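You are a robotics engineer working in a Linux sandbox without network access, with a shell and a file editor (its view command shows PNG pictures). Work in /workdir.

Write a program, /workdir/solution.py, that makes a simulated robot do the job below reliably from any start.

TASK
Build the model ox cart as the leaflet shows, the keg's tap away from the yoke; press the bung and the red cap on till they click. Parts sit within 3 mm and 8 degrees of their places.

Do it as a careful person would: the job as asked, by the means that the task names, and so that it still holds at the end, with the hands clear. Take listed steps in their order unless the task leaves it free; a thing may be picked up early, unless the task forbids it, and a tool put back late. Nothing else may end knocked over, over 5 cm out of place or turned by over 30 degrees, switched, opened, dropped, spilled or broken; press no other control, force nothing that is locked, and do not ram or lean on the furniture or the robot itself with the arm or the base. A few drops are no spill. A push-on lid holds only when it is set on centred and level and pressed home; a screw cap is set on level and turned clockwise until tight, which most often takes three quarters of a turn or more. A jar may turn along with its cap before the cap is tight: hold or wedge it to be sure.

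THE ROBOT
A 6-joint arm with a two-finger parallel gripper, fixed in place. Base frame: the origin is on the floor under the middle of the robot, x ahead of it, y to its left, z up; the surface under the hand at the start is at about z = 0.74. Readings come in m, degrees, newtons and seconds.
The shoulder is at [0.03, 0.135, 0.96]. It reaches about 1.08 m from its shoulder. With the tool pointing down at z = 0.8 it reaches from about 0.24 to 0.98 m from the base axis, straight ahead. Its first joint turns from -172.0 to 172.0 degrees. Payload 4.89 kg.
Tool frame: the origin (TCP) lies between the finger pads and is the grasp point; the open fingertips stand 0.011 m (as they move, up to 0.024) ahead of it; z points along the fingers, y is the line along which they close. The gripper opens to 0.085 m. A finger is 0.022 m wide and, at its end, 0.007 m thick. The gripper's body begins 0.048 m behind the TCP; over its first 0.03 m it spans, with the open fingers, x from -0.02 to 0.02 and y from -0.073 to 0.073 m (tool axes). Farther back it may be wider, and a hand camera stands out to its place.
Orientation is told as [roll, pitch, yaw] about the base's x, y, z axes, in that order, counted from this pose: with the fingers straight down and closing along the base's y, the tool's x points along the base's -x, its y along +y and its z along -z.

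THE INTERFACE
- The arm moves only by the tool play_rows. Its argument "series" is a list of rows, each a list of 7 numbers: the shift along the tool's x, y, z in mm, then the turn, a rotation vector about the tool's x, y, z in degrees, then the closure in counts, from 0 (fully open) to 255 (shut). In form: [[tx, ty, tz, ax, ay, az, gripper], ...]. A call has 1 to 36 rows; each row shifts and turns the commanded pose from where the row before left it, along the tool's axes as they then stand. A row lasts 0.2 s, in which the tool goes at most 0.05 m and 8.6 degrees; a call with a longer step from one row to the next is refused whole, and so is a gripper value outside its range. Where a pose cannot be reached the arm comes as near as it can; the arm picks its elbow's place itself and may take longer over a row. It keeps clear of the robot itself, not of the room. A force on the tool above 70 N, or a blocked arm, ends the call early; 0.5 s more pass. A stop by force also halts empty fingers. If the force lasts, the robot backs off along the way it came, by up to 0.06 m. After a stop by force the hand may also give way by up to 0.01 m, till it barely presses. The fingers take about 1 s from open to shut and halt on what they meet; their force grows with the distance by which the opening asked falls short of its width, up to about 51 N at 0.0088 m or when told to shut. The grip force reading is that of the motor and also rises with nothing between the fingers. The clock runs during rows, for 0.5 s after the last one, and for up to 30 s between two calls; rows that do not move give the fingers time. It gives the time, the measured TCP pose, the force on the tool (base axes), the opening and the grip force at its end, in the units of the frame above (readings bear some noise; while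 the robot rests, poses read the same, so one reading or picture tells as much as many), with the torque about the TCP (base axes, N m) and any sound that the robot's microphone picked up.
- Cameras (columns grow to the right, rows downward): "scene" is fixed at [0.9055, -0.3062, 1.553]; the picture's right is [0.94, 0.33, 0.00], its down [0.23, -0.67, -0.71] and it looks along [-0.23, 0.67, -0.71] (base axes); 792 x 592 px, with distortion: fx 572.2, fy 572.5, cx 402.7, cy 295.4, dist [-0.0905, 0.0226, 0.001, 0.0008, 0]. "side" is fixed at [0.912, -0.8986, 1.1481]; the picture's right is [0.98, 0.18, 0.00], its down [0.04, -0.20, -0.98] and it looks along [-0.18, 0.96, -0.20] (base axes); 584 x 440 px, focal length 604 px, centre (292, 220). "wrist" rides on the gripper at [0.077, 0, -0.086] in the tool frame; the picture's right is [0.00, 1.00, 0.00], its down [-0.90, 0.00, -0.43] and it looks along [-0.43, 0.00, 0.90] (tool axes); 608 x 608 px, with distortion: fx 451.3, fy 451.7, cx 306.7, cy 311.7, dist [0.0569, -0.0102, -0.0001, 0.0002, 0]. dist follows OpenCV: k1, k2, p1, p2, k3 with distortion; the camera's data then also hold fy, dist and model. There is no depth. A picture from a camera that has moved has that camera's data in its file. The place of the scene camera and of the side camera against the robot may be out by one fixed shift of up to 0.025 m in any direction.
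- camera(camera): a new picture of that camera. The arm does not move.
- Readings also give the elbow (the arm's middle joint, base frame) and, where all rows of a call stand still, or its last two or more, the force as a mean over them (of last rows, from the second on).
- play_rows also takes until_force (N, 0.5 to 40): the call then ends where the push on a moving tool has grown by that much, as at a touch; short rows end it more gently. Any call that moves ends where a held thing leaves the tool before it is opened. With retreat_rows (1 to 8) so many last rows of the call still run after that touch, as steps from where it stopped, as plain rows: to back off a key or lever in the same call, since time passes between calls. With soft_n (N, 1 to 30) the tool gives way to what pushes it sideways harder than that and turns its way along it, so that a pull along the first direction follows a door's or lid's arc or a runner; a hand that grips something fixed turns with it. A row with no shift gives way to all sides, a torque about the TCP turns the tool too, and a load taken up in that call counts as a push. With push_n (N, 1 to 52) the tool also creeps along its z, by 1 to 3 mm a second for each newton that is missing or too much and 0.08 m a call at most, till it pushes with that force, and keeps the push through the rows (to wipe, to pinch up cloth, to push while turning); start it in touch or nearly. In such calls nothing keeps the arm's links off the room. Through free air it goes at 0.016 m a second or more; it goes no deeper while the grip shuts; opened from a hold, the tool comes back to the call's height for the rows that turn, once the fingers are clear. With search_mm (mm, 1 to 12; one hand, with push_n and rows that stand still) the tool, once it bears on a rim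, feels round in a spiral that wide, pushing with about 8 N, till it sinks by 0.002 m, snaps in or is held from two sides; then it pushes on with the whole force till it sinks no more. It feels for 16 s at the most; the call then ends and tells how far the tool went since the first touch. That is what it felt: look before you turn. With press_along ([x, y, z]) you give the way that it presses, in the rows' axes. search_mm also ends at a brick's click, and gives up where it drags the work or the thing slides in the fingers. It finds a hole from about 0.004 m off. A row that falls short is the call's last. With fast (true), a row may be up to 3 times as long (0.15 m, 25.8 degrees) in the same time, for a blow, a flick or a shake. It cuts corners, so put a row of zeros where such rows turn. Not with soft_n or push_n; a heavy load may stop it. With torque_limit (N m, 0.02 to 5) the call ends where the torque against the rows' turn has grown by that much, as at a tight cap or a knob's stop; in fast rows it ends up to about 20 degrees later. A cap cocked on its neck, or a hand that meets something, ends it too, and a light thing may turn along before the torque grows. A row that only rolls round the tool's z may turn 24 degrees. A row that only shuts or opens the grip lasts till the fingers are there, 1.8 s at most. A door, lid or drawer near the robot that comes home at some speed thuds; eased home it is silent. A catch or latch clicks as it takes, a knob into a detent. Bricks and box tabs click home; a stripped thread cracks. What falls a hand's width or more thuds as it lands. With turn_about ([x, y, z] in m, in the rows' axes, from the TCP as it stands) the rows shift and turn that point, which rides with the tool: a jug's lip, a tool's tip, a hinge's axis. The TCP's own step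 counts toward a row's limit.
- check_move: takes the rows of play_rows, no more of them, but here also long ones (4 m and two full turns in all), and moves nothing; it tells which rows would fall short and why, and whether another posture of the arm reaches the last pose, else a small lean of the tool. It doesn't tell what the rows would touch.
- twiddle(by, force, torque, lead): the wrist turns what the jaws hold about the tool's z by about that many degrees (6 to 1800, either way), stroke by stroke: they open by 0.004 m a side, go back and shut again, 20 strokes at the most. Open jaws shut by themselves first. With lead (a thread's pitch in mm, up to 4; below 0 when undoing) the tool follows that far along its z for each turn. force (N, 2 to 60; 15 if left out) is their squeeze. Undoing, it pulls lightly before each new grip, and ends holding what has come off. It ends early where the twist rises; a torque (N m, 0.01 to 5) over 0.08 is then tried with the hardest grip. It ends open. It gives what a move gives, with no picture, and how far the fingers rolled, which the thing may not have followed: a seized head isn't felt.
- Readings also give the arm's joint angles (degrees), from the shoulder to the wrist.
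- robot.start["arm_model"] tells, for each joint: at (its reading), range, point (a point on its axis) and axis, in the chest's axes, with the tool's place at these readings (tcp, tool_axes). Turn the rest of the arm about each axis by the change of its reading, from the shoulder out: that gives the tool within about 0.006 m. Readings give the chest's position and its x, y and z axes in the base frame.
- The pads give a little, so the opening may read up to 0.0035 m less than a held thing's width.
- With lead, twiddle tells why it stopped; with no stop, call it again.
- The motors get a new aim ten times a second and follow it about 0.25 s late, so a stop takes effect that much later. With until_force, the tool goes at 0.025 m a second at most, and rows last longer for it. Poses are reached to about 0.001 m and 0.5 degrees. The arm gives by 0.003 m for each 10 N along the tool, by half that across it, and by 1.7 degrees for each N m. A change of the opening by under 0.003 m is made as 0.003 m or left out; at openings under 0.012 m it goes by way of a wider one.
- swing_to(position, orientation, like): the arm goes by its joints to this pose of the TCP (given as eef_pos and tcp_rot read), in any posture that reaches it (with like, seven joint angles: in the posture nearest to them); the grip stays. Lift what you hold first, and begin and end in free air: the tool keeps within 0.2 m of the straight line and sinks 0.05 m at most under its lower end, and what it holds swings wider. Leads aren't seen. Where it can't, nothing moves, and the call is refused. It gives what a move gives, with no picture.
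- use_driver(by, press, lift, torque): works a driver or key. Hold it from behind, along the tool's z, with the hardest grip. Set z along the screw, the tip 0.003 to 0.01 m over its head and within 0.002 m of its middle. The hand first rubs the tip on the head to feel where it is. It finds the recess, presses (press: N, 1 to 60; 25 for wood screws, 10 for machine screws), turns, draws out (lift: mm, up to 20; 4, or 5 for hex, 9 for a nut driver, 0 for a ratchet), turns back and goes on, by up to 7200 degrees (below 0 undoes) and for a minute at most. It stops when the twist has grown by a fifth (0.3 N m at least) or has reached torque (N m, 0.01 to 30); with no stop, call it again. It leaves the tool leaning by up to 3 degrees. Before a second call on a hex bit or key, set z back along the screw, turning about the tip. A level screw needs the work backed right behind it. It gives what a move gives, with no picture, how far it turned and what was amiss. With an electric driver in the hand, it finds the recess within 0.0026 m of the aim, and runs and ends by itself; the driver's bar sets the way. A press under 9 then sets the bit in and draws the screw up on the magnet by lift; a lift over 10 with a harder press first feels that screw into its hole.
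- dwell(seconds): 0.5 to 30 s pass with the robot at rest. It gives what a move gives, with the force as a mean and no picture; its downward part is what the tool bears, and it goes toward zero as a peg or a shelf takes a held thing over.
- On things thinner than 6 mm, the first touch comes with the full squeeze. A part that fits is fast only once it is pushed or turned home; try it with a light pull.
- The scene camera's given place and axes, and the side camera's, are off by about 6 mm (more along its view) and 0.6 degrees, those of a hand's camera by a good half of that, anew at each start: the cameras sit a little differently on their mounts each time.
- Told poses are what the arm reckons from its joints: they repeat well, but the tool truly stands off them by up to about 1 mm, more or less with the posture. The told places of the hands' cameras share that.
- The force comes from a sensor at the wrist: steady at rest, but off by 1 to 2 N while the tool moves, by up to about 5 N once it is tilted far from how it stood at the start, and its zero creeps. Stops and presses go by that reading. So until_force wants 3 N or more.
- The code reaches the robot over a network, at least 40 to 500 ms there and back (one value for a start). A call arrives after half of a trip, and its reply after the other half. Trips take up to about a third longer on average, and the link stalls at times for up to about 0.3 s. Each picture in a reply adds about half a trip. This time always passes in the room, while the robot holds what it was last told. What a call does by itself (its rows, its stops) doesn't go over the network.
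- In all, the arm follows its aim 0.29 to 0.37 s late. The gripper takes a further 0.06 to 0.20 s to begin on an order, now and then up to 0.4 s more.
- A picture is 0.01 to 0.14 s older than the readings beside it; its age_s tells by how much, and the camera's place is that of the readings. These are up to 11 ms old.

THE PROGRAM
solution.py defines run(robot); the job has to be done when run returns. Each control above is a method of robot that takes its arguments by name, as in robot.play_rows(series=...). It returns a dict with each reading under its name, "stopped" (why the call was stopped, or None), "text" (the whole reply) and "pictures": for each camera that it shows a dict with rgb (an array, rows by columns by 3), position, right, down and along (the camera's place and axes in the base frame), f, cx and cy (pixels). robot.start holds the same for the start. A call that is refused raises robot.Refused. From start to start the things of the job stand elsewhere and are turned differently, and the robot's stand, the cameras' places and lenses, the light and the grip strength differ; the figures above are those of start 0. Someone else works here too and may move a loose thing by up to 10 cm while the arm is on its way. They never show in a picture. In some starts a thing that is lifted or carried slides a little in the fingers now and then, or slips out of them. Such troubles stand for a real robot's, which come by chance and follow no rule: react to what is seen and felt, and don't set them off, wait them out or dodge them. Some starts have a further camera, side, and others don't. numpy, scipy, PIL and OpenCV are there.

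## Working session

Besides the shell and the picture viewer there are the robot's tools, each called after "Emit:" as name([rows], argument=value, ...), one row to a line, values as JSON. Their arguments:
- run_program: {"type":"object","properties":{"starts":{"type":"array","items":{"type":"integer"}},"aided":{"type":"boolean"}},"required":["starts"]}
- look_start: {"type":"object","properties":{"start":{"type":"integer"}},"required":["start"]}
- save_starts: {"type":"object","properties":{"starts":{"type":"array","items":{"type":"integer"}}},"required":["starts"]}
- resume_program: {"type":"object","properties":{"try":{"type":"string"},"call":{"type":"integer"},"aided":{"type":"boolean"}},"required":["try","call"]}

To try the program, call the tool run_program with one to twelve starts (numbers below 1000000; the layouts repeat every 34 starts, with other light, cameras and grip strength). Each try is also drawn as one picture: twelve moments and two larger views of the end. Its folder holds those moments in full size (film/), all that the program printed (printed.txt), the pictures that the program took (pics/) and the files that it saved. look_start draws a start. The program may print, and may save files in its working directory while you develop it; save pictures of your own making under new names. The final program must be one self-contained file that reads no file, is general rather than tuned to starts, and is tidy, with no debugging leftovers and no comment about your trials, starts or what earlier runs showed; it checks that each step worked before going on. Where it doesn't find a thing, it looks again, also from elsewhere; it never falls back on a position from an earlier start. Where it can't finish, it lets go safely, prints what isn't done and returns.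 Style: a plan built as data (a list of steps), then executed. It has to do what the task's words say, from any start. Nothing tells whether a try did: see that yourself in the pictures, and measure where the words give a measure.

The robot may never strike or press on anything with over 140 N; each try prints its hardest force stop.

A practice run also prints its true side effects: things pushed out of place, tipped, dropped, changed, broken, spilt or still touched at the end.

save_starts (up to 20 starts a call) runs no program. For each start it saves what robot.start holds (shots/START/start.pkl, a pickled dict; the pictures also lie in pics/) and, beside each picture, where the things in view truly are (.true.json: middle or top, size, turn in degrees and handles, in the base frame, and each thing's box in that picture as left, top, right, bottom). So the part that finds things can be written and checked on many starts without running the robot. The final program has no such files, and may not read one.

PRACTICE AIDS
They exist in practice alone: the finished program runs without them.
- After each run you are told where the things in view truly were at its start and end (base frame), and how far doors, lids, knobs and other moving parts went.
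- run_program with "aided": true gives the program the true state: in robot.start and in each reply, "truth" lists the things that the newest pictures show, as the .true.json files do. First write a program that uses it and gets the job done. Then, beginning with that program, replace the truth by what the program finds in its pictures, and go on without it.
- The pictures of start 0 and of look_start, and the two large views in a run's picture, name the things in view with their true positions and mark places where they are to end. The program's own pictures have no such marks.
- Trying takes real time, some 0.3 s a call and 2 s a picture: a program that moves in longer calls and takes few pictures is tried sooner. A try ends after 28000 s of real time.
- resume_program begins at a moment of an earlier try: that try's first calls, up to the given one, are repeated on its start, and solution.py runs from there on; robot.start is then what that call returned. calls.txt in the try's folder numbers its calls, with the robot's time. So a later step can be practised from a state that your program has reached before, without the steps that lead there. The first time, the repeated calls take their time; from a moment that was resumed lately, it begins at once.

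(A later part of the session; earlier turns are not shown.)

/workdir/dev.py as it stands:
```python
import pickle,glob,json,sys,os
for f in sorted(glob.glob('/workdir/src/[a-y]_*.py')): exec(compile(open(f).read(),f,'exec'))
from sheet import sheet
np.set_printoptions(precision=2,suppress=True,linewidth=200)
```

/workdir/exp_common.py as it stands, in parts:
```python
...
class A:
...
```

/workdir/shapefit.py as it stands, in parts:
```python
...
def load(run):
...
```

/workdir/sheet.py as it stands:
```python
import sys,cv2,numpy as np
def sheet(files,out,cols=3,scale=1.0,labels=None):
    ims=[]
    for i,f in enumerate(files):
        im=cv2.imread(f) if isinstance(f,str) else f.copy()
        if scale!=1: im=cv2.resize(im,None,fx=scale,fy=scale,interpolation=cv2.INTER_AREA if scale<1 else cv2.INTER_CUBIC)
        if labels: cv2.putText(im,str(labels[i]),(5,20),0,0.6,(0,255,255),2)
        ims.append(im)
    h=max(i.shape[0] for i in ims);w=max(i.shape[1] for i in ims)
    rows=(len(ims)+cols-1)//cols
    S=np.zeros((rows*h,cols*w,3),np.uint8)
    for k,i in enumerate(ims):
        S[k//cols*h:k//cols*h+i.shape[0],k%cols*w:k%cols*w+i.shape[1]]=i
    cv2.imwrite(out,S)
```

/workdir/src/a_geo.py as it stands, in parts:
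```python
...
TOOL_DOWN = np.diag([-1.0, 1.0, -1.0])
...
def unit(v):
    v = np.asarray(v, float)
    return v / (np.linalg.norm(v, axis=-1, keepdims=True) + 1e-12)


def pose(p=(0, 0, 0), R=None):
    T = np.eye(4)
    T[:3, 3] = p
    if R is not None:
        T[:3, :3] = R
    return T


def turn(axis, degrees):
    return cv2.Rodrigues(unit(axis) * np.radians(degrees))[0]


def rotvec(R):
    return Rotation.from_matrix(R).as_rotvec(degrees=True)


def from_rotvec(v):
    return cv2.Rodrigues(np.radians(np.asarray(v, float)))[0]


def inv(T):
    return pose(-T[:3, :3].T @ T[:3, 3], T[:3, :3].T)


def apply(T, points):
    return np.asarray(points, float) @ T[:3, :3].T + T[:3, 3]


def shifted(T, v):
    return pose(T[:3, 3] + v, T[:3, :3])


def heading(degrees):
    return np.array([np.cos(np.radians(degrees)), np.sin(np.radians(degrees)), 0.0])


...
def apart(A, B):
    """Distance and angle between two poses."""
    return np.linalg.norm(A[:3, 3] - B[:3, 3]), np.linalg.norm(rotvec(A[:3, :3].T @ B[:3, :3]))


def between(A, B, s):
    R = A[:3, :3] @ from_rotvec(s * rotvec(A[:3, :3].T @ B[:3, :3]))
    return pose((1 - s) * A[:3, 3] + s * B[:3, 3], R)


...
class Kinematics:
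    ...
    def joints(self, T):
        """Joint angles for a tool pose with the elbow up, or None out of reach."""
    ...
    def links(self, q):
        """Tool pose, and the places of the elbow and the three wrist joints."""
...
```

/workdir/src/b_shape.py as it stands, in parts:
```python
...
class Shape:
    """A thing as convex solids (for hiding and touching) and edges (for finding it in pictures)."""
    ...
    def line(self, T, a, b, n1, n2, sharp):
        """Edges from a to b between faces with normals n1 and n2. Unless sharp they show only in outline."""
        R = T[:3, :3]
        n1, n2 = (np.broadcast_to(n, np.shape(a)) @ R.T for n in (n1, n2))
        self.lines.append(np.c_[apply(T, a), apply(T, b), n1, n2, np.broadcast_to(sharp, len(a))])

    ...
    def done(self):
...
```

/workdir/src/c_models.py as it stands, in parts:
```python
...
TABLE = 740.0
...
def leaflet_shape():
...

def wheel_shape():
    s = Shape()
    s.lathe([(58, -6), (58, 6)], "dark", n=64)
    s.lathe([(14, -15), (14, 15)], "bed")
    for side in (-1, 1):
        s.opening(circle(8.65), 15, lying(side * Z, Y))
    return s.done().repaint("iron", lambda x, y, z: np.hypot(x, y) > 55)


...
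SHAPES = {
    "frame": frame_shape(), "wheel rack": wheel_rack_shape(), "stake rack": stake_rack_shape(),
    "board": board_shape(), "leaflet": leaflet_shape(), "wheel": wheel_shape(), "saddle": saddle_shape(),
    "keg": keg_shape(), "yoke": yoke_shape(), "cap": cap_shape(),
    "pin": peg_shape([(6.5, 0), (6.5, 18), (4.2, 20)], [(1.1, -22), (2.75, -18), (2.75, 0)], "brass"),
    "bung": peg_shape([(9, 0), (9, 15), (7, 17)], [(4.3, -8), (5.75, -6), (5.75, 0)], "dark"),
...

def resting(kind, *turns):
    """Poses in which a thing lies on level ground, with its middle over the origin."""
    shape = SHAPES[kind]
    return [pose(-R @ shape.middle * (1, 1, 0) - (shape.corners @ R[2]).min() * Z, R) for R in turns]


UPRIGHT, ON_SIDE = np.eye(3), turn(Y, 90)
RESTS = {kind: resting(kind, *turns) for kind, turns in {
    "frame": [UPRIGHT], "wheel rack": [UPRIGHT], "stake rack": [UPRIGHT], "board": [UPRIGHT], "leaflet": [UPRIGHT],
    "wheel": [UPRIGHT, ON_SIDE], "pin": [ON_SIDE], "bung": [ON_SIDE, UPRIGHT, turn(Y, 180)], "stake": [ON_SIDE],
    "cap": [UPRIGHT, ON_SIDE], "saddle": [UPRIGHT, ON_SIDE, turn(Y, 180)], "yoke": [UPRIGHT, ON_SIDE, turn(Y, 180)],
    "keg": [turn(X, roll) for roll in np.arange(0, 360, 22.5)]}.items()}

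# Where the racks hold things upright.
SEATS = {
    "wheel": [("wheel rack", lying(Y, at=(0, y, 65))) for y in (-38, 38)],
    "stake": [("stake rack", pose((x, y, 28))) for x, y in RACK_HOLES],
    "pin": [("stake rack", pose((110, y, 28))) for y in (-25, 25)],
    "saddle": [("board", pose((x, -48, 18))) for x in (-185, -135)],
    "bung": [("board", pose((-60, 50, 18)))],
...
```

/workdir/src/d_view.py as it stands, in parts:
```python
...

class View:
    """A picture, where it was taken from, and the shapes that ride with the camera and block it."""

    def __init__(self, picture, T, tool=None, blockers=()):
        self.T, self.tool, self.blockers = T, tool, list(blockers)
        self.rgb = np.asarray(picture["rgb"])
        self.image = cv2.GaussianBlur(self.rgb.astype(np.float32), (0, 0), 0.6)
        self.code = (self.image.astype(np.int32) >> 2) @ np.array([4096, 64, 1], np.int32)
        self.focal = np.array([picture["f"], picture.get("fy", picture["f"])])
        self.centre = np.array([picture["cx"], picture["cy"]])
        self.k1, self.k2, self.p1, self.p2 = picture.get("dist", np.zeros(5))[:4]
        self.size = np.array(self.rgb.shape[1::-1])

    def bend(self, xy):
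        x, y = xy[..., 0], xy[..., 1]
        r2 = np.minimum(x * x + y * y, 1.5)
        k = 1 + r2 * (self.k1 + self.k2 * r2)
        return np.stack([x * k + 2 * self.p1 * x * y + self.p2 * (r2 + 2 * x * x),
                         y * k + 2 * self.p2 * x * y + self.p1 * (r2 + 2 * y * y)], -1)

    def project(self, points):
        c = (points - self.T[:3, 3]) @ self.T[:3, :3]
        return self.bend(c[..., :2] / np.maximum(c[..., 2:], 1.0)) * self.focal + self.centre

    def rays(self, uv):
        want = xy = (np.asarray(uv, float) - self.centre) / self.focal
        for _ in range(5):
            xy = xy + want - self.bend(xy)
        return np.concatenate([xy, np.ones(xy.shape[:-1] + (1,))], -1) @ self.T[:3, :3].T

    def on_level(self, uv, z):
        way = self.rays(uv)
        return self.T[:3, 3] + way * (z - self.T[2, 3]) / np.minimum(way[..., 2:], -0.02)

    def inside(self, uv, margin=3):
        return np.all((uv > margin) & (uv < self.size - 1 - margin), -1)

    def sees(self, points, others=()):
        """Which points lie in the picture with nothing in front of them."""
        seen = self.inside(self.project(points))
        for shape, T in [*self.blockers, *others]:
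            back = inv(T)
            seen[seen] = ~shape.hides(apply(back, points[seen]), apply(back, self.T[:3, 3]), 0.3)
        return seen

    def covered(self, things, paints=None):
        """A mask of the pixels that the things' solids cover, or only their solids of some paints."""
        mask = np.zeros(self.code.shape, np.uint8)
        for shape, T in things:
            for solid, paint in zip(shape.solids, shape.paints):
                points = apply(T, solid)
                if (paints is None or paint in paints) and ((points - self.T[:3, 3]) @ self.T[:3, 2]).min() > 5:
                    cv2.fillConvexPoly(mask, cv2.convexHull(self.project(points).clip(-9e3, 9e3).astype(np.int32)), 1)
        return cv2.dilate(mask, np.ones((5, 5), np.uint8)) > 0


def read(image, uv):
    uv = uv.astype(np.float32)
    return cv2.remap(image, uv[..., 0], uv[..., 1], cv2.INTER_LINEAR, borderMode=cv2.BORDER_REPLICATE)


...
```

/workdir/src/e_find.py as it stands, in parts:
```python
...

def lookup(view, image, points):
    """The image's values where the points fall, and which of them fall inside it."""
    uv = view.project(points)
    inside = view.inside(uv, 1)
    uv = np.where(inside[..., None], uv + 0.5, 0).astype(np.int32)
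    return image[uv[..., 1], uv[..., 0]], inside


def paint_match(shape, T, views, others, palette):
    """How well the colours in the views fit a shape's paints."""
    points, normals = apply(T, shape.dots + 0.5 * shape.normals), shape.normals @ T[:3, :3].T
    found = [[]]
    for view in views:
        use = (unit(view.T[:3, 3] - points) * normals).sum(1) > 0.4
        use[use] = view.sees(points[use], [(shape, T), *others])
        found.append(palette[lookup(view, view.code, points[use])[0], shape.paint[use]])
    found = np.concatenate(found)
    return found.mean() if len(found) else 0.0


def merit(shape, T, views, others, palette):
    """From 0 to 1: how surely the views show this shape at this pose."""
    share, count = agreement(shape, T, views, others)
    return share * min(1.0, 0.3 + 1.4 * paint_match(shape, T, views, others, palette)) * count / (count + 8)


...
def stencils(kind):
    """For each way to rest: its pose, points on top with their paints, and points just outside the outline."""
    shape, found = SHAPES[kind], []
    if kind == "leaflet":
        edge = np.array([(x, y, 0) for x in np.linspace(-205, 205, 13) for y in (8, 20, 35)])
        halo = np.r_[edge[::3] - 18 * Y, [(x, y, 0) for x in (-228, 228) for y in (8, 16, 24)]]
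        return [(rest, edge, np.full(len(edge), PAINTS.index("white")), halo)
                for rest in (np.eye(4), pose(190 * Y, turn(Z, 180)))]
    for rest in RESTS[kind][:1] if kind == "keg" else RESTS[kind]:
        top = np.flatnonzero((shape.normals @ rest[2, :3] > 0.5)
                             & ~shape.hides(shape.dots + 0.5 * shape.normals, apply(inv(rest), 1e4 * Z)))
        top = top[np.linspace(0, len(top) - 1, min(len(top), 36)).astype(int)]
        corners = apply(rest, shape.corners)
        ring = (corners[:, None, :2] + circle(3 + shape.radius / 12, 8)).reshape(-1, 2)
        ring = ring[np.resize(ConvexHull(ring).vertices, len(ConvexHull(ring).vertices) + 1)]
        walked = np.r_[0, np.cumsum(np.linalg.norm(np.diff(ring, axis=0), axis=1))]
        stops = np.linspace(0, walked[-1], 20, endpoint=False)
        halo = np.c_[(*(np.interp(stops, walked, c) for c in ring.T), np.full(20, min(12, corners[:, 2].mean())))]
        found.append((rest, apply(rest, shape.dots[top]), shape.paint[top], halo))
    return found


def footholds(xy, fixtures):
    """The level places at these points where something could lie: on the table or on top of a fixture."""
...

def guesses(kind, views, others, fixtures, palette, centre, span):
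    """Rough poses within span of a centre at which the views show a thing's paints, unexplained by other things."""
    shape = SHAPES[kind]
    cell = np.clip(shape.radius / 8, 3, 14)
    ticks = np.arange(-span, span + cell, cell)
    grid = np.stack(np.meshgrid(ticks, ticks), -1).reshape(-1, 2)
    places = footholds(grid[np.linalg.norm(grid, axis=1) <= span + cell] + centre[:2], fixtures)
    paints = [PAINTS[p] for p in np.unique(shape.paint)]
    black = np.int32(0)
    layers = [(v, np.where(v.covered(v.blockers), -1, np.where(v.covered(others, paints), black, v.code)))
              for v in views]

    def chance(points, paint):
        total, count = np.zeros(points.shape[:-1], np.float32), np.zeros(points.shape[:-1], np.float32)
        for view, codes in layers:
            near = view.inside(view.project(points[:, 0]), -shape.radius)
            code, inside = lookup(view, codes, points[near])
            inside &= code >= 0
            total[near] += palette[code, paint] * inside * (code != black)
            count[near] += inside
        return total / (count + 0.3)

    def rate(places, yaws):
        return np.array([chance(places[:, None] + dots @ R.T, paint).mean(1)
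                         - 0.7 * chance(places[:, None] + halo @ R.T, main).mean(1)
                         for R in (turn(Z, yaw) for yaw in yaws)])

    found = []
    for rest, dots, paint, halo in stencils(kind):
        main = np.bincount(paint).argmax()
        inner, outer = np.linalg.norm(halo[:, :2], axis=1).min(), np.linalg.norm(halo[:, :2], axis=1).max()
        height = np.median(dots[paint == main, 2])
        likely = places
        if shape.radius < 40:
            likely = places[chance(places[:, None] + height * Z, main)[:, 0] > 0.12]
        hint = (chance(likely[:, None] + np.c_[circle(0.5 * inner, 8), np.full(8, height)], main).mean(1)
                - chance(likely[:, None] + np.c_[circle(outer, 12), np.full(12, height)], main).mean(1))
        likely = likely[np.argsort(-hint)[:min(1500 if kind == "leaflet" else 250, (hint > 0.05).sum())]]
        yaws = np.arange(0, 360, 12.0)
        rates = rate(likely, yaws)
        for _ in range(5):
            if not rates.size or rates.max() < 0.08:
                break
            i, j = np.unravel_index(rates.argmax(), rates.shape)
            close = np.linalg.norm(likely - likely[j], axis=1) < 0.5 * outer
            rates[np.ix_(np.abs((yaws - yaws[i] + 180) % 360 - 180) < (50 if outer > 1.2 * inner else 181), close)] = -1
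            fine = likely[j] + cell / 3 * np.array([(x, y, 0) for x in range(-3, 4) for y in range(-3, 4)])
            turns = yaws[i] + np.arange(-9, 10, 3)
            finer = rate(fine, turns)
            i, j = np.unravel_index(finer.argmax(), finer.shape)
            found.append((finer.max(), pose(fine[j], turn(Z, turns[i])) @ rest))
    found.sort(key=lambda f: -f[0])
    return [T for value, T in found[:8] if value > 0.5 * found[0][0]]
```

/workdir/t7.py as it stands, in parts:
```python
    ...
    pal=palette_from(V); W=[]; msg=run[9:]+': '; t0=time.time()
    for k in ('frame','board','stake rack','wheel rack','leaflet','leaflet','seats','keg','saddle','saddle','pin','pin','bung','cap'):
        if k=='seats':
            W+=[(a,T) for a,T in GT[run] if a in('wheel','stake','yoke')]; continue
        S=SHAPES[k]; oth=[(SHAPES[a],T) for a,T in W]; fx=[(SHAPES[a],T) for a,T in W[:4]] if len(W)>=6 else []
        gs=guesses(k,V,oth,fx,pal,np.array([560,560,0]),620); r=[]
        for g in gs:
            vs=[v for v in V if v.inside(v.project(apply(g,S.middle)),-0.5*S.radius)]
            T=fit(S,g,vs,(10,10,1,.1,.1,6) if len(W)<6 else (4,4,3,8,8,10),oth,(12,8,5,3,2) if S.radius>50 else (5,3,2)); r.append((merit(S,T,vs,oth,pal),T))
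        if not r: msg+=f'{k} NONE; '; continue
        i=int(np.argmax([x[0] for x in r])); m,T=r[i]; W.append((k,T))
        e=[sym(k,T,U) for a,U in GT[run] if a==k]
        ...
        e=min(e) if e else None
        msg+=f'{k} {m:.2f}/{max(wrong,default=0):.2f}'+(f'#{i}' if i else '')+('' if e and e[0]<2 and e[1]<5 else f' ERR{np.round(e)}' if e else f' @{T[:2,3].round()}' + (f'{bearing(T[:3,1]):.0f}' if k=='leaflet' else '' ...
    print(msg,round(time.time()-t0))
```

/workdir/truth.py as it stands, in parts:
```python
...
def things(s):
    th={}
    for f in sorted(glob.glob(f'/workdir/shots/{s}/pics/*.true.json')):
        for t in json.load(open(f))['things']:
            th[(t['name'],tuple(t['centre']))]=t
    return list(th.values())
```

```bash
cd /workdir && python - <<'E'
s=open('src/d_view.py').read()
a=s.index("class View:"); b=s.index("    def inside(self")
s=s[:a]+'''class View:
    """A picture freed of distortion, where it was taken from, and the shapes that ride with the camera and block it."""

    def __init__(self, picture, T, tool=None, blockers=()):
        self.T, self.tool, self.blockers = T, tool, list(blockers)
        rgb = np.asarray(picture["rgb"], np.uint8)
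        self.size = np.array(rgb.shape[1::-1])
        lens = np.array([[picture["f"], 0, picture["cx"]], [0, picture.get("fy", picture["f"]), picture["cy"]], Z])
        bend = np.array(picture.get("dist", np.zeros(5)), float)
        self.lens = cv2.getOptimalNewCameraMatrix(lens, bend, self.size, 0)[0]
        maps = cv2.initUndistortRectifyMap(lens, bend, None, self.lens, self.size, cv2.CV_32FC1)
        self.rgb = cv2.remap(rgb, *maps, cv2.INTER_CUBIC, borderMode=cv2.BORDER_REPLICATE)
        self.image = cv2.GaussianBlur(self.rgb.astype(np.float32), (0, 0), 0.6)
        self.code = (self.image.astype(np.int32) >> 2) @ np.array([4096, 64, 1], np.int32)
        self.focal, self.centre = np.diag(self.lens)[:2], self.lens[:2, 2]

    def project(self, points):
        c = (points - self.T[:3, 3]) @ self.T[:3, :3]
        return c[..., :2] / np.maximum(c[..., 2:], 1.0) * self.focal + self.centre

    def on_level(self, uv, z):
        xy = (np.asarray(uv, float) - self.centre) / self.focal
        way = np.concatenate([xy, np.ones(xy.shape[:-1] + (1,))], -1) @ self.T[:3, :3].T
        return self.T[:3, 3] + way * (z - self.T[2, 3]) / np.minimum(way[..., 2:], -0.02)

    def from_above(self, image, corner, cell, count):
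        """The image laid onto a level square grid that begins at a corner."""
        H = self.lens @ self.T[:3, :3].T @ np.c_[cell * X, cell * Y, corner - self.T[:3, 3]]
        ahead = H[2, 0] * np.arange(count) + H[2, 1] * np.arange(count)[:, None] + H[2, 2] > 0
        return cv2.warpPerspective(image, H, (count, count), flags=cv2.WARP_INVERSE_MAP + cv2.INTER_LINEAR) * ahead[..., None]

'''+s[b:]
s=s.replace('''                points = apply(T, solid)
                if (paints is None or paint in paints) and ((points - self.T[:3, 3]) @ self.T[:3, 2]).min() > 5:
                    cv2.fillConvexPoly(mask, cv2.convexHull(self.project(points).clip(-9e3, 9e3).astype(np.int32)), 1)
''','''                if paints is None or paint in paints:
                    uv = self.project(apply(T, solid)).clip(-2e4, 2e4)
                    cv2.fillConvexPoly(mask, cv2.convexHull(uv.astype(np.int32)), 1)
''')
open('src/d_view.py','w').write(s)

s=open('src/e_find.py').read()
a=s.index("def lookup("); b=s.index("def paint_match")
s=s[:a]+s[b:]
s=s.replace('''        found.append(palette[lookup(view, view.code, points[use])[0], shape.paint[use]])''','''        u, v = np.round(view.project(points[use])).astype(int).T
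        found.append(palette[view.code[v, u], shape.paint[use]])''')
s=s[:s.index("def guesses(")]
s+='''def guesses(kind, views, others, fixtures, palette, centre, span):
    """Rough poses within span of a centre at which the views show a thing's paints, unexplained by other things."""
    shape = SHAPES[kind]
    paints = np.unique(shape.paint)
    cell = np.clip(shape.radius / 20, 2, 5)
    count = int(2 * (span + 1.5 * shape.radius + 20) / cell)
    corner = centre[:2] - cell * count / 2
    tall = [(s, T) for s, T in others if not any(s is f for f, _ in fixtures)]
    images = []
    for view in views:
        seen = ~view.covered([*view.blockers, *tall])
        fresh = seen & ~view.covered(fixtures, [PAINTS[p] for p in paints])
        images.append(np.dstack([palette[:, paints][view.code] * fresh[..., None], seen]).astype(np.float32))

    @functools.cache
    def layer(level):
        total = sum(v.from_above(image, np.r_[corner, TABLE + 6 * level], cell, count) for v, image in zip(views, images))
        return (total[..., :-1] / (total[..., -1:] + 0.4)).transpose(2, 0, 1).reshape(len(paints), -1)

    def rate(places, yaws):
        rates = np.zeros((len(yaws), len(places)), np.float32)
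        cells = np.round((places[:, :2] - corner) / cell).astype(int) @ (1, count)
        steps = np.array([np.round((points @ turn(Z, yaw).T)[:, :2] / cell).astype(int) @ (1, count) for yaw in yaws])
        for ground in np.unique(places[:, 2]):
            on = np.flatnonzero(places[:, 2] == ground)
            levels = np.round((points[:, 2] + ground - TABLE) / 6).astype(int)
            rates[:, on] = sum(w * layer(level)[c].take(cells[on] + step[:, None], mode="clip")
                               for w, level, c, step in zip(weights, levels, channels, steps.T))
        return rates

    ticks = np.arange(-span, span + 1, 2 * cell)
    grid = np.stack(np.meshgrid(ticks, ticks), -1).reshape(-1, 2)
    places = footholds(grid[np.linalg.norm(grid, axis=1) <= span + cell] + centre[:2], fixtures)
    found = []
    for rest, dots, paint, halo in stencils(kind):
        points, weights = np.r_[dots, halo], np.r_[np.full(len(dots), 1 / len(dots)), np.full(len(halo), -0.7 / len(halo))]
        channels = np.searchsorted(paints, np.r_[paint, np.full(len(halo), np.bincount(paint).argmax())])
        inner, outer = np.sort(np.linalg.norm(halo[:, :2], axis=1))[[0, -1]]
        likely = places[rate(places, (0, 45, 90, 135)).max(0) > 0.03]
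        yaws = np.arange(0, 360, 10.0)
        rates = rate(likely, yaws)
        for _ in range(6):
            if not rates.size or rates.max() < 0.08:
                break
            i, j = np.unravel_index(rates.argmax(), rates.shape)
            close = np.linalg.norm(likely - likely[j], axis=1) < 0.7 * outer
            alike = np.abs((yaws - yaws[i] + 180) % 360 - 180) < (50 if outer > 1.2 * inner else 181)
            rates[np.ix_(alike, close)] = -1
            fine = likely[j] + cell * np.array([(x, y, 0) for x in range(-3, 4) for y in range(-3, 4)])
            turns = yaws[i] + np.arange(-8, 9, 2)
            finer = rate(fine, turns)
            i, j = np.unravel_index(finer.argmax(), finer.shape)
            found.append((finer.max(), pose(fine[j], turn(Z, turns[i])) @ rest))
    found.sort(key=lambda f: -f[0])
    return [T for value, T in found[:8] if value > 0.5 * found[0][0]]
'''
open('src/e_find.py','w').write(s)

s=open('src/c_models.py').read()
a=s.index("def resting("); b=s.index("# Where the racks hold")
rests=s[a:b]; seats=s[b:]
s=s[:a].rstrip()+"\n\n"+seats+'''RACKS = {"board": "yoke", "stake rack": "stake", "wheel rack": "wheel"}


def stocked(rack):
    """A rack together with the parts that come in it."""
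    s = Shape()
    for shape, T in [(SHAPES[rack], np.eye(4))] + [(SHAPES[RACKS[rack]], T) for _, T in SEATS[RACKS[rack]]]:
        for solid, paint in zip(shape.solids, shape.paints):
            s.solid(solid, paint, T)
        s.line(T, *np.split(shape.edges[:, :12], 4, 1), shape.edges[:, 12])
    return s.done()


SHAPES.update({"full " + rack: stocked(rack) for rack in RACKS})


'''+rests.rstrip().replace('''    "frame": [UPRIGHT], "wheel rack": [UPRIGHT], "stake rack": [UPRIGHT], "board": [UPRIGHT], "leaflet": [UPRIGHT],
''','''    **{kind: [UPRIGHT] for kind in SHAPES},
''')+"\n"
open('src/c_models.py','w').write(s)
s=open('t7.py').read()
s=s.replace("for k in ('frame','board','stake rack','wheel rack','leaflet','leaflet','seats',","for k in ('frame','full board','full stake rack','full wheel rack','leaflet','leaflet',")
s=s.replace("if len(W)>=6 else []","if len(W)>=6 else []").replace("fx=[(SHAPES[a],T) for a,T in W[:4]] if len(W)>=6 else []","fx=[(SHAPES[a],T) for a,T in W if a=='frame' or a in RACKS]")
s=s.replace("gs=guesses(k,V,oth,fx,","big=S.radius>80\n        gs=guesses(k,V,oth,[] if big else fx,").replace("if len(W)<6 else","if big else")
s=s.replace("m,T=r[i]; W.append((k,T))","m,T=r[i]; k=k.replace('full ',''); W.append((k,T))\n        if k in RACKS: W+=[(RACKS[k],T@U) for _,U in SEATS[RACKS[k]]]")
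open('t7.py','w').write(s)
E
echo 'export OMP_NUM_THREADS=1 OPENBLAS_NUM_THREADS=1' > env.sh; . ./env.sh; (python t7.py 0 2 3 5 7 9 > v/o1.txt 2>&1 & python t7.py 12 13 16 21 23 29 > v/o2.txt 2>&1; wait); cat v/o1.txt v/o2.txt
```

```text
0: frame 0.84/0.08#1; board 0.63/0.30 ERR[6. 0.]; stake rack 0.89/0.20#1; wheel rack 0.86/0.12#3; leaflet 0.80/0.54#1 @[899. 905.]-135; leaflet 0.54/0.38 @[1051.  359.]31; keg 0.93/0.84#1; saddle 0.81/0.00#5; saddle 0.75/0.33; pin 0.87/0.47#1; pin 0.84/0.40; bung 0.51/0.00#4 ERR[442.  14.]; cap 0.93/0.00;  20
2: frame 0.85/0.09; board 0.87/0.10; stake rack 0.29/0.26#1 ERR[3. 4.]; wheel rack 0.35/0.15#1 ERR[4. 9.]; leaflet 0.92/0.75#2 @[893. 401.]45; leaflet 0.75/0.60#1 @[759. 974.]-135; keg 0.81/0.17 ERR[ 24. 179.]; saddle 0.82/0.29#2; saddle 0.77/0.35#1; pin 0.88/0.38; pin 0.87/0.31; bung 0.87/0.43; cap 0.92/0.00 @[835. 356.];  18
3: frame 0.84/0.24; board 0.92/0.31#1; stake rack 0.19/0.10 ERR[14. 24.]; wheel rack 0.15/0.14#1 ERR[19. 88.]; leaflet 0.87/0.83#2 @[864. 504.]42; leaflet 0.82/0.79#1 @[ 760. 1048.]-135; keg 0.90/0.80; saddle 0.74/0.00#5; saddle 0.67/0.40; pin 0.94/0.38; pin 0.67/0.35; bung 0.84/0.00; cap 0.93/0.00 @[791. 339.];  20
5: frame 0.71/0.10; board 0.87/0.22#1; stake rack 0.87/0.29; wheel rack 0.24/0.19#2 ERR[ 9. 89.]; leaflet 0.86/0.78#1 @[760. 903.]-135; leaflet 0.78/0.34#2 @[898. 364.]54; keg 0.75/0.16#1 ERR[ 24. 180.]; saddle 0.77/0.33#3; saddle 0.41/0.17#2 ERR[4. 3.]; pin 0.87/0.40#1; pin 0.80/0.38; bung 0.90/0.00; cap 0.91/0.00#7 @[791.  36.];  19
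7: frame 0.76/0.08; board 0.87/0.10; stake rack 0.91/0.29; wheel rack 0.73/0.15#3; leaflet 0.85/0.24#1 @[793. 870.]-135; leaflet 0.80/0.42 @[912. 310.]47; keg 0.47/0.32 ERR[7. 5.]; saddle 0.81/0.00#2; saddle 0.74/0.37#1; pin 0.80/0.31#1; pin 0.73/0.31; bung 0.53/0.00 ERR[ 2. 11.]; cap 0.88/0.00 @[744. 402.];  18
9: frame 0.78/0.07; board 0.91/0.26#1; stake rack 0.50/0.31#1 ERR[  0. 180.]; wheel rack 0.86/0.22#3; leaflet 0.84/0.52#1 @[723. 941.]-135; leaflet 0.45/0.25#3 @[975. 496.]45; keg 0.82/0.81; saddle 0.74/0.00#3; saddle 0.73/0.39; pin 0.89/0.58#1; pin 0.88/0.47; bung 0.92/0.50; cap 0.90/0.00#1;  17
12: frame 0.77/0.09; board 0.87/0.21; stake rack 0.85/0.15; wheel rack 0.18/0.14#3 ERR[10. 84.]; leaflet 0.86/0.85#1 @[759. 906.]-135; leaflet 0.85/0.27 @[886. 374.]46; keg 0.94/0.88#1; saddle 0.74/0.29#5; saddle 0.63/0.37 ERR[3. 8.]; pin 0.93/0.40; pin 0.88/0.39; bung 0.94/0.00; cap 0.94/0.00 @[882. 253.];  19
13: frame 0.43/0.11 ERR[12.  0.]; board 0.69/0.21; stake rack 0.83/0.23; wheel rack 0.25/0.18#1 ERR[ 9. 10.]; leaflet 0.86/0.80#2 @[812. 361.]46; leaflet 0.80/0.75 @[552. 769.]45; keg 0.83/0.75; saddle 0.78/0.46#2; saddle 0.76/0.24#1; pin 0.74/0.35; pin 0.74/0.16; bung 0.81/0.00; cap 0.78/0.00 @[537. 154.];  17
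16: frame 0.77/0.09; board 0.88/0.12; stake rack 0.46/0.24#1 ERR[  0. 180.]; wheel rack 0.27/0.13#4 ERR[12. 10.]; leaflet 0.83/0.76 @[657. 736.]45; leaflet 0.76/0.18 @[946. 289.]49; keg 0.90/0.78; saddle 0.73/0.42; saddle 0.21/0.14 ERR[ 31. 173.]; pin 0.76/0.40; pin 0.65/0.40; bung 0.86/0.00; cap 0.89/0.00 @[630. 173.];  19
21: frame 0.82/0.12; board 0.89/0.14#1; stake rack 0.26/0.17#2 ERR[4. 4.]; wheel rack 0.15/0.14#4 ERR[26. 15.]; leaflet 0.87/0.85#2 @[1009.  416.]53; leaflet 0.85/0.77#1 @[864. 941.]-135; keg 0.81/0.74; saddle 0.74/0.00#1; saddle 0.70/0.24; pin 0.75/0.30; pin 0.59/0.46 ERR[ 1. 11.]; bung 0.87/0.00; cap 0.83/0.00 @[833. 118.];  19
23: frame 0.87/0.11; board 0.54/0.30 ERR[3. 1.]; stake rack 0.90/0.28#1; wheel rack 0.17/0.15#4 ERR[18. 64.]; leaflet 0.77/0.73#4 @[995. 337.]44; leaflet 0.75/0.73#2 @[820. 896.]-135; keg 0.91/0.84#1; saddle 0.82/0.41; saddle 0.28/0.18#5 ERR[779.  91.]; pin 0.85/0.49; pin 0.79/0.49; bung 0.56/0.44#5 ERR[466.  41.]; cap 0.91/0.00#1 @[623. 257.];  19
29: frame 0.79/0.12; board 0.83/0.22#1; stake rack 0.15/0.12 ERR[22. 16.]; wheel rack 0.18/0.15 ERR[ 9. 88.]; leaflet 0.91/0.81#2 @[924. 290.]44; leaflet 0.81/0.60 @[655. 740.]45; keg 0.51/0.37#1 ERR[ 25. 177.]; saddle 0.76/0.00#2; saddle 0.73/0.35#1; pin 0.86/0.41; pin 0.66/0.37 ERR[2. 7.]; bung 0.51/0.30#1 ERR[  5. 106.]; cap 0.86/0.00#7 @[798. 337.];  18
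```

```bash
cd /workdir && python - <<'E'
s=open('src/e_find.py').read()
a=s.index('    if kind == "leaflet":'); b=s.index('    for rest in RESTS[kind][:1]')
s=s[:a]+s[b:]
a=s.index("def paint_match"); b=s.index("def merit")
s=s[:a]+'''def shown_dots(shape, T, view, others):
    """Which of a shape's painted points a view shows."""
    points = apply(T, shape.dots + 0.5 * shape.normals)
    use = (unit(view.T[:3, 3] - points) * (shape.normals @ T[:3, :3].T)).sum(1) > 0.3
    use[use] = view.sees(points[use], [(shape, T), *others])
    return use


def paint_match(shape, poses, views, shown, palette):
    """For each pose, how well the colours in the views fit a shape's paints."""
    total = np.zeros(len(poses))
    for view, use in zip(views, shown):
        points = shape.dots[use] @ poses[:, :3, :3].transpose(0, 2, 1) + poses[:, None, :3, 3]
        uv = (view.project(points) + 0.5).clip(0, view.size - 1).astype(int)
        total += palette[view.code[uv[..., 1], uv[..., 0]], shape.paint[use]].sum(1)
    return total / max(1, np.sum(shown))


def settle(shape, T, views, others, palette, spread):
    """Moves a rough pose, by about the spread (mm, degrees), to where the colours fit best."""
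    chance = np.random.default_rng(0)
    for scale in (1.0, 0.5):
        shown = [shown_dots(shape, T, v, others) for v in views]
        centre, width = np.zeros(6), scale * np.array(spread, float)
        for _ in range(5):
            steps = centre + width * chance.standard_normal((48, 6))
            poses = np.tile(np.eye(4), (len(steps), 1, 1))
            poses[:, :3, :3] = Rotation.from_rotvec(steps[:, 3:], degrees=True).as_matrix() @ T[:3, :3]
            poses[:, :3, 3] = apply(T, shape.middle) + steps[:, :3] - poses[:, :3, :3] @ shape.middle
            value = paint_match(shape, poses, views, shown, palette) - 0.002 * ((steps / spread) ** 2).sum(1)
            best = steps[np.argsort(-value)[:8]]
            centre, width = best.mean(0), 0.7 * best.std(0) + 0.35 * width
        R = from_rotvec(centre[3:]) @ T[:3, :3]
        T = pose(apply(T, shape.middle) + centre[:3] - R @ shape.middle, R)
    return T


'''+s[b:]
s=s.replace('''    return share * min(1.0, 0.3 + 1.4 * paint_match(shape, T, views, others, palette)) * count / (count + 8)''','''    match = paint_match(shape, T[None], views, [shown_dots(shape, T, v, others) for v in views], palette)[0]
    return share * min(1.0, 0.15 + 1.3 * match) * count / (count + 8)''')
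open('src/e_find.py','w').write(s)
s=open('src/c_models.py').read()
s=s.replace('''def wheel_shape():''','''def hem_shape():
    """The white strip along which a leaflet's stand meets the table."""
    s = Shape()
    s.box((-214, 214), (0, 30), (0, 2), "white", seen=False)
    corners = np.array([(-214, 12, 2), (-214, 0, 2), (214, 0, 2), (214, 12, 2)], float)
    s.line(np.eye(4), corners[:-1], corners[1:], Z, Z, True)
    return s.done()


def wheel_shape():''').replace('"leaflet": leaflet_shape(), ','"leaflet": leaflet_shape(), "hem": hem_shape(),\n    ')
open('src/c_models.py','w').write(s)
s=open('t7.py').read()
s=s.replace("'leaflet','leaflet'","'hem','hem'").replace("k=='leaflet'","k=='hem'")
s=s.replace("            T=fit(S,g,vs,","            g=settle(S,g,vs,oth,pal,(8,8,.1,.01,.01,6) if big else (3,3,3,8,8,8))\n            T=fit(S,g,vs,").replace("(12,8,5,3,2) if S.radius>50 else (5,3,2)","(7,4,3,2) if S.radius>50 else (4,3,2)")
s=s.replace("        if k in RACKS:","""        if k=='hem':
            P=apply(T,[(x,y,1.66*y) for x in range(-200,201,8) for y in range(10,60,6)]); pr=[]
            for v in V:
                u=np.round(v.project(P[v.sees(P)])).astype(int); pr+=list(pal[v.code[u[:,1],u[:,0]],PAINTS.index('dark')])
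            msg+=f'print {np.mean(pr):.2f} '; W[-1]=('leaflet',T if np.mean(pr)>.06 else T@pose(190*Y,turn(Z,180)))
        if k in RACKS:""")
open('t7.py','w').write(s)
E
. ./env.sh; (python t7.py 0 2 3 5 7 9 > v/o1.txt 2>&1 & python t7.py 12 13 16 21 23 29 > v/o2.txt 2>&1; wait); cat v/o1.txt v/o2.txt | sed 's/#[0-9]//g'
```

```text
0: frame 0.84/0.08; board 0.91/0.23; stake rack 0.89/0.53; wheel rack 0.87/0.12; print 0.24 hem 0.88/0.60 @[1029.  392.]32; print 0.00 hem 0.60/0.33 @[766. 771.]46; keg 0.89/0.84; saddle 0.78/0.00; saddle 0.72/0.00; pin 0.87/0.44; pin 0.83/0.44; bung 0.48/0.00 ERR[440.  13.]; cap 0.93/0.00;  21
2: frame 0.84/0.12; board 0.87/0.12; stake rack 0.91/0.59; wheel rack 0.88/0.07; print 0.00 hem 0.91/0.88 @[625. 840.]45; print 0.23 hem 0.88/0.30 @[875. 421.]45; keg 0.81/0.28 ERR[ 24. 180.]; saddle 0.76/0.30; saddle 0.37/0.30 ERR[ 9. 26.]; pin 0.89/0.58; pin 0.75/0.58 ERR[ 2. 15.]; bung 0.86/0.44; cap 0.85/0.00 @[835. 357.];  22
3: frame 0.84/0.16; board 0.92/0.10; stake rack 0.89/0.58; wheel rack 0.84/0.11; print 0.22 hem 0.93/0.84 @[858. 502.]42; print 0.00 hem 0.84/0.32 @[611. 925.]45; keg 0.89/0.80; saddle 0.74/0.00; saddle 0.58/0.38 ERR[1. 8.]; pin 0.95/0.67; pin 0.85/0.67; bung 0.87/0.00; cap 0.85/0.00 @[791. 339.];  23
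5: frame 0.71/0.11; board 0.87/0.16; stake rack 0.87/0.56; wheel rack 0.87/0.21; print 0.00 hem 0.92/0.16 @[625. 769.]45; print 0.29 hem 0.42/0.22 @[1147.  509.]53; keg 0.77/0.76; saddle 0.87/0.00; saddle 0.78/0.00; pin 0.89/0.58; pin 0.78/0.58; bung 0.90/0.36; cap 0.75/0.00 @[792.  35.];  22
7: frame 0.76/0.08; board 0.87/0.08; stake rack 0.91/0.62; wheel rack 0.77/0.08; print 0.00 hem 0.93/0.21 @[658. 735.]45; print 0.22 hem 0.21/0.21 @[1033.  542.]97; keg 0.86/0.37; saddle 0.82/0.23; saddle 0.74/0.21; pin 0.82/0.43; pin 0.71/0.34; bung 0.55/0.23 ERR[  4. 138.]; cap 0.88/0.00 @[744. 403.];  21
9: frame 0.78/0.08; board 0.91/0.09; stake rack 0.91/0.59; wheel rack 0.86/0.00; print 0.00 hem 0.92/0.18 @[588. 805.]45; print 0.04 hem 0.35/0.24 @[1156.  417.]-56; keg 0.83/0.81; saddle 0.74/0.00; saddle 0.73/0.00; pin 0.92/0.55; pin 0.88/0.55; bung 0.93/0.35; cap 0.91/0.00;  20
12: frame 0.78/0.09; board 0.87/0.13; stake rack 0.85/0.36; wheel rack 0.88/0.11; print 0.00 hem 0.93/0.92 @[623. 771.]45; print 0.21 hem 0.92/0.25 @[882. 372.]46; keg 0.94/0.87; saddle 0.73/0.00; saddle 0.62/0.41 ERR[ 3. 13.]; pin 0.92/0.50; pin 0.90/0.47; bung 0.95/0.00; cap 0.94/0.00 @[882. 253.];  21
13: frame 0.76/0.11; board 0.69/0.11; stake rack 0.83/0.55; wheel rack 0.75/0.19; print 0.01 hem 0.92/0.89 @[551. 769.]45; print 0.23 hem 0.89/0.34 @[797. 376.]46; keg 0.83/0.75; saddle 0.76/0.32; saddle 0.72/0.32; pin 0.74/0.43; pin 0.73/0.37 ERR[ 3. 12.]; bung 0.69/0.00 ERR[1. 7.]; cap 0.81/0.00 @[537. 154.];  20
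16: frame 0.77/0.09; board 0.88/0.10; stake rack 0.88/0.54; wheel rack 0.84/0.23; print 0.01 hem 0.93/0.19 @[659. 733.]45; print 0.21 hem 0.90/0.21 @[944. 287.]49; keg 0.90/0.78; saddle 0.73/0.33; saddle 0.28/0.13 ERR[ 19. 105.]; pin 0.79/0.46; pin 0.73/0.46; bung 0.88/0.00; cap 0.89/0.00 @[630. 173.];  22
21: frame 0.82/0.23; board 0.89/0.08; stake rack 0.93/0.63; wheel rack 0.83/0.09; print 0.21 hem 0.88/0.88 @[986. 432.]53; print 0.00 hem 0.91/0.54 @[728. 805.]45; keg 0.82/0.72; saddle 0.43/0.38 ERR[ 4. 24.]; saddle 0.43/0.24 ERR[ 3. 20.]; pin 0.75/0.40; pin 0.75/0.41; bung 0.86/0.00; cap 0.67/0.00 @[837. 118.];  21
23: frame 0.87/0.13; board 0.86/0.19; stake rack 0.90/0.57; wheel rack 0.81/0.14; print 0.00 hem 0.89/0.38 @[729. 805.]45; print 0.04 hem 0.38/0.25 @[1015.  618.]-54; keg 0.91/0.83; saddle 0.41/0.23 ERR[ 4. 78.]; saddle 0.41/0.20 ERR[ 1. 18.]; pin 0.84/0.56; pin 0.82/0.70; bung 0.50/0.47 ERR[176.  80.]; cap 0.90/0.00 @[623. 257.];  23
29: frame 0.79/0.08; board 0.83/0.11; stake rack 0.93/0.62; wheel rack 0.83/0.00; print 0.00 hem 0.92/0.92 @[658. 737.]45; print 0.22 hem 0.92/0.21 @[924. 289.]44; keg 0.87/0.83; saddle 0.75/0.00; saddle 0.52/0.28 ERR[ 1. 12.]; pin 0.88/0.52; pin 0.74/0.40; bung 0.54/0.00 ERR[  4. 130.]; cap 0.86/0.00 @[799. 337.];  21
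```

```bash
cd /workdir && cat > exp2.py <<'E'
def run(robot):
    a=A(robot); f=open('log.txt','w')
    def P(*x): print(*x,file=f,flush=True)
    p=np.array([600,170,0.])
    def rows(ps,**kw):
        c=a.cmd.copy(); r=a.rows(ps,**kw); a.cmd=ps[-1].copy() if not r['stopped'] else a.T.copy(); return r
    def line(T,step=40,still=1,**kw):
        d,an=apart(a.cmd,T); n=max(1,int(np.ceil(max(d/step,an/8)))); return rows([between(a.cmd,T,(i+1)/n) for i in range(n)]+[T]*still,**kw)
    R0=turn(Z,20)@TOOL_DOWN
    line(pose(p+900*Z,R0),g=215)
    for tilt,step,F in ((0,2,4),(0,4,8),(0,1,4),(45,2,4),(20,2,4)):
        R=R0@turn(Y,-tilt)
        if R[2,0]<0: R=R0@turn(Y,tilt)
        line(pose(p+800*Z,R)); line(pose(p+775*Z,R),step=10); f0=a.last['contact_force']
        r=line(pose(p+750*Z,R),step=step,still=0,until_force=F)
        w=1000*r['gripper_width']; t=np.sqrt(57.5**2-(w/2-5.7)**2)-33
        P(tilt,step,F,r['stopped'],np.round(a.T[:3,3],2),f0,r['contact_force'],'w',w,'sharp',a.T[2,3]-t*np.cos(np.radians(tilt))-11*np.sin(np.radians(tilt)))
        if tilt==0 and step==2: P(r['text'],[k for k in r])
        T1=a.T.copy(); r=rows([a.cmd]*3); P(' still',np.round(a.T[:3,3]-T1[:3,3],2),r['contact_force'])
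        r=line(shifted(a.cmd,10*Z),step=5,still=2); P(' up10',np.round(a.T[:3,3]-T1[:3,3],2),r['contact_force'])
        line(pose(p+800*Z,R))
    line(pose(p+775*Z,R0)); line(pose(p+767*Z,R0))
    r=rows([a.cmd]*10,push_n=20); P(r['text']); T1=a.T.copy(); a.cmd=a.T.copy()
    r=rows([a.cmd]*3); P(' still',np.round(a.T[:3,3]-T1[:3,3],2),r['contact_force'])
    r=line(shifted(a.cmd,20*Z),step=5,still=2); P(' up20',np.round(a.T[:3,3]-T1[:3,3],2),r['contact_force'])
    line(pose([600,300,1000],R0),g=0)
    rng=np.random.default_rng(0); out=[]
    while len(out)<260:
        az=rng.uniform(0,360); T=pose(rng.uniform(450,950)*heading(rng.uniform(10,50))+rng.uniform(800,1000)*Z,turn(heading(az),rng.uniform(30,70))@turn(Z,rng.uniform(-120,160))@TOOL_DOWN)
        q=a.K.joints(T)
        if q is None: continue
        q0=a.K.joints(a.cmd); L=[a.cmd]+[a.K.links(q0+(q-q0)*s)[0] for s in np.linspace(0,1,9)[1:]]
        ser=[[*map(float,D[:3,3]),*map(float,rotvec(D[:3,:3])),0] for D in (inv(u)@v for u,v in zip(L,L[1:]))]
        try: r=robot.check_move(series=ser); out.append((q,r['text']))
        except robot.Refused as e: out.append((q,'REF '+str(e)))
    pickle.dump(out,open('check.pkl','wb'))
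E
cat src/a_geo.py exp_common.py exp2.py > solution.py
```

```text
(no output)
```

Emit:
run_program(starts=[0])

```text
start 0: the program ran to its end; ended at 106 s after 297 calls; force stops 0; side effects: none; picture: runs/008_start0/film.png
truly, at the start (base frame, m): cart frame middle [0.685, 0.431, 0.803], turned -47.0 degrees; cart wheel middle [0.401, 0.529, 0.805], turned -50.0 degrees; cart wheel middle [0.46, 0.578, 0.805], turned -50.0 degrees; linchpin middle [0.665, 0.67, 0.746], turned -2.0 degrees; stake middle [0.447, 0.756, 0.799], turned -45.0 degrees; stake middle [0.482, 0.721, 0.799], turned -45.0 degrees; stake middle [0.517, 0.685, 0.799], turned -45.0 degrees; stake middle [0.411, 0.721, 0.799], turned -45.0 degrees; stake middle [0.446, 0.685, 0.799], turned -45.0 degrees; stake middle [0.482, 0.65, 0.799], turned -45.0 degrees; keg saddle middle [0.655, 0.23, 0.756], turned -5.0 degrees; keg saddle middle [0.525, 0.278, 0.756], turned -94.0 degrees; little keg middle [0.888, 0.209, 0.786], turned -90.0 degrees; yoke middle [0.975, 0.157, 0.788], turned -46.0 degrees; bung middle [1.036, 0.118, 0.749], turned -93.0 degrees; yoke cap middle [0.837, 0.069, 0.75], turned 47.0 degrees
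truly, at the end (base frame, m): cart frame middle [0.685, 0.431, 0.803], turned -47.0 degrees; cart wheel middle [0.401, 0.529, 0.805], turned -50.0 degrees; cart wheel middle [0.46, 0.578, 0.805], turned -50.0 degrees; linchpin middle [0.665, 0.67, 0.746], turned -2.0 degrees; stake middle [0.447, 0.756, 0.799], turned -45.0 degrees; stake middle [0.482, 0.721, 0.799], turned -45.0 degrees; stake middle [0.517, 0.685, 0.799], turned -45.0 degrees; stake middle [0.446, 0.685, 0.799], turned -45.0 degrees; stake middle [0.482, 0.65, 0.799], turned -45.0 degrees; keg saddle middle [0.655, 0.23, 0.756], turned -5.0 degrees; keg saddle middle [0.525, 0.278, 0.756], turned -94.0 degrees; little keg middle [0.888, 0.209, 0.786], turned -90.0 degrees; yoke middle [0.975, 0.157, 0.788], turned -46.0 degrees; bung middle [1.036, 0.118, 0.749], turned -93.0 degrees; yoke cap middle [0.837, 0.069, 0.75], turned 47.0 degrees; wheel stand middle [0.431, 0.553, 0.754], turned -50.0 degrees
```

```bash
cd /workdir && cat runs/008_start0/log.txt; cat > t9.py <<'E'
from dev import *
O=pickle.load(open('runs/008_start0/check.pkl','rb'))
import collections
print(collections.Counter(''.join(c for c in t if not c.isdigit())[:170] for q,t in O).most_common(8))
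for q,t in O:
    if 'short' in t and 'would meet' in t: print(q.round().astype(int),t[:0],end='')
Q=np.array([q for q,t in O]); print(Q.min(0),Q.max(0))
E
python t9.py
```

```text
0 2 4 stopped in row 8: the force on the tool changed by as much as was asked; the commanded pose now lies on the row's line, as far along as the tool got [600.2 170.  764.4] [-0.8, -0.6, 0.7] [-0.1, -0.2, 1.2] w 13.2 sharp 739.9070439097101
t: 7.7
eef_pos: [0.6002, 0.17, 0.7644]
tcp_rot: [0.1, 0.2, 20.1]
contact_force: [-0.1, -0.2, 1.2]
wrist_torque: [0.03, -0.06, 0.0]
gripper_width: 0.0132
grip_force: 0.0
joint angles: [3.8, 31.2, 0.0, 112.7, 143.6, 90.0, -16.3]
elbow: [0.279, 0.021, 1.3241]
joints allow a turn about the tool's z of: [190.0, -150.0]
chest position: [0.0, 0.0, 0.9602]
chest axes: [[1.0, 0.0, 0.0], [0.0, 1.0, 0.0], [0.0, 0.0, 1.0]]
stopped in row 8: the force on the tool changed by as much as was asked; the commanded pose now lies on the row's line, as far along as the tool got ['stopped', 'text', 't', 'eef_pos', 'tcp_rot', 'contact_force', 'wrist_torque', 'gripper_width', 'grip_force', 'joint angles', 'elbow', "joints allow a turn about the tool's z of", 'chest position', 'chest axes', 'stopped in row 8', 'pictures']
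 still [ 0.1 -0.1  0. ] [-0.3, -0.6, 1.1]
 up10 [0.2 0.1 9.8] [0.1, -0.8, -0.3]
0 4 8 stopped in row 5: the force on the tool changed by as much as was asked; the commanded pose now lies on the row's line, as far along as the tool got [600.1 170.  764.5] [0.0, -0.5, 0.3] [0.4, -1.3, 0.4] w 13.2 sharp 740.0070439097101
 still [ 0.  -0.1  0. ] [0.2, -1.2, -0.3]
 up10 [-0.6  0.   9.5] [0.2, -0.5, -0.2]
0 1 4 stopped in row 13: the force on the tool changed by as much as was asked; the commanded pose now lies on the row's line, as far along as the tool got [599.5 170.3 764.4] [0.1, -1.0, 0.7] [-0.8, -1.1, 0.9] w 13.2 sharp 739.9070439097101
 still [0.  0.  0.1] [-0.9, -0.6, 0.9]
 up10 [-0.1 -0.1 10.3] [-0.3, -0.9, 0.0]
45 2 4 stopped in row 8: the force on the tool changed by as much as was asked; the commanded pose now lies on the row's line, as far along as the tool got [600.5 169.6 765.2] [-2.4, -1.4, 1.3] [-1.9, -1.1, 2.0] w 13.2 sharp 740.1026900641998
 still [0. 0. 0.] [-1.8, -1.3, 1.6]
 up10 [0.  0.1 9.4] [-2.0, -0.6, 0.6]
20 2 4 stopped in row 7: the force on the tool changed by as much as was asked; the commanded pose now lies on the row's line, as far along as the tool got [600.  170.3 766.7] [-1.1, -0.5, 2.0] [-1.0, -0.5, 1.8] w 13.2 sharp 739.9219283241391
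 still [0. 0. 0.] [-1.0, -0.5, 1.2]
 up10 [-0.1 -0.2  9.7] [-1.6, 0.0, 0.4]
t: 57.7
eef_pos: [0.6002, 0.1698, 0.7642]
tcp_rot: [0.0, 0.0, 20.1]
contact_force: [-5.7, -1.6, 20.0]
mean force: [-5.16, -1.44, 18.01]
wrist_torque: [0.16, 0.08, 0.0]
gripper_width: 0.0132
grip_force: 0.3
joint angles: [3.8, 31.3, 0.0, 112.8, 144.1, 90.0, -16.3]
elbow: [0.28, 0.0222, 1.3231]
joints allow a turn about the tool's z of: [190.0, -150.0]
chest position: [-0.0004, -0.0001, 0.9602]
chest axes: [[1.0, 0.0, 0.0005], [0.0, 1.0, 0.0001], [-0.0005, -0.0001, 1.0]]
 still [0. 0. 0.] [-5.7, -1.5, 20.3]
 up20 [ 0.3  0.1 13.2] [-0.5, -0.6, -0.2]
[('every row is in reach', 260)]
[ -38.19   -7.22   24.92   37.88   24.02 -162.36] [ 60.27  76.64 151.77 240.57 155.37 162.76]
```

```bash
cd /workdir && cat > t9.py <<'E'
from dev import *
for r in ('002_start1','004_start0','005_start1','006_start19'):
    try: L=pickle.load(open(f'runs/{r}/log.pkl','rb'))
    except Exception as e: print(r,e); continue
    for l in L:
        t=l['last'].get('text','')
        if 'meet' in t or 'reach' in t: print(r,l['tag'],l['last']['joint angles'],l['last']['eef_pos'],l['last']['tcp_rot'],[x for x in t.split('\n') if 'reach' in x or 'meet' in x])
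E
python t9.py | cut -c1-420; grep -h -o "would meet[^;]*" -r runs/*/calls.txt runs/*/printed.txt | sort | uniq -c; head -5 runs/008_start0/calls.txt | cut -c1-250
```

```text
002_start1 [Errno 2] No such file or directory: 'runs/002_start1/log.pkl'
1 2.0 s play_rows
2 3.7 s play_rows
3 5.3 s play_rows
4 7.7 s play_rows
5 9.1 s play_rowsTraceback (most recent call last):
  File "/workdir/t9.py", line 6, in <module>
    t=l['last'].get('text','')
      ~^^^^^^^^
KeyError: 'last'
```

```bash
cd /workdir && sed -i "s/'002_start1','004_start0',//" t9.py && python t9.py | cut -c1-520
```

```text
005_start1 frame [64.1, 31.3, 0.0, 101.1, 126.2, 153.1, -83.7] [0.3945, 0.5022, 0.9386] [1.4, 63.3, 152.6] ["out of reach, approached as far as the arm can: row 8 (row 8: the arm would meet the robot's body; short by 0.005 m and 4.0 degrees)"]
005_start1 wheel [86.8, 30.4, 0.0, 138.2, 240.1, 148.5, -164.1] [0.1567, 0.4394, 0.9968] [0.2, 80.4, -152.8] ["out of reach, approached as far as the arm can: row 21 (row 21: the arm would meet the robot's body; short by 0.038 m and 0.0 degrees)"]
```

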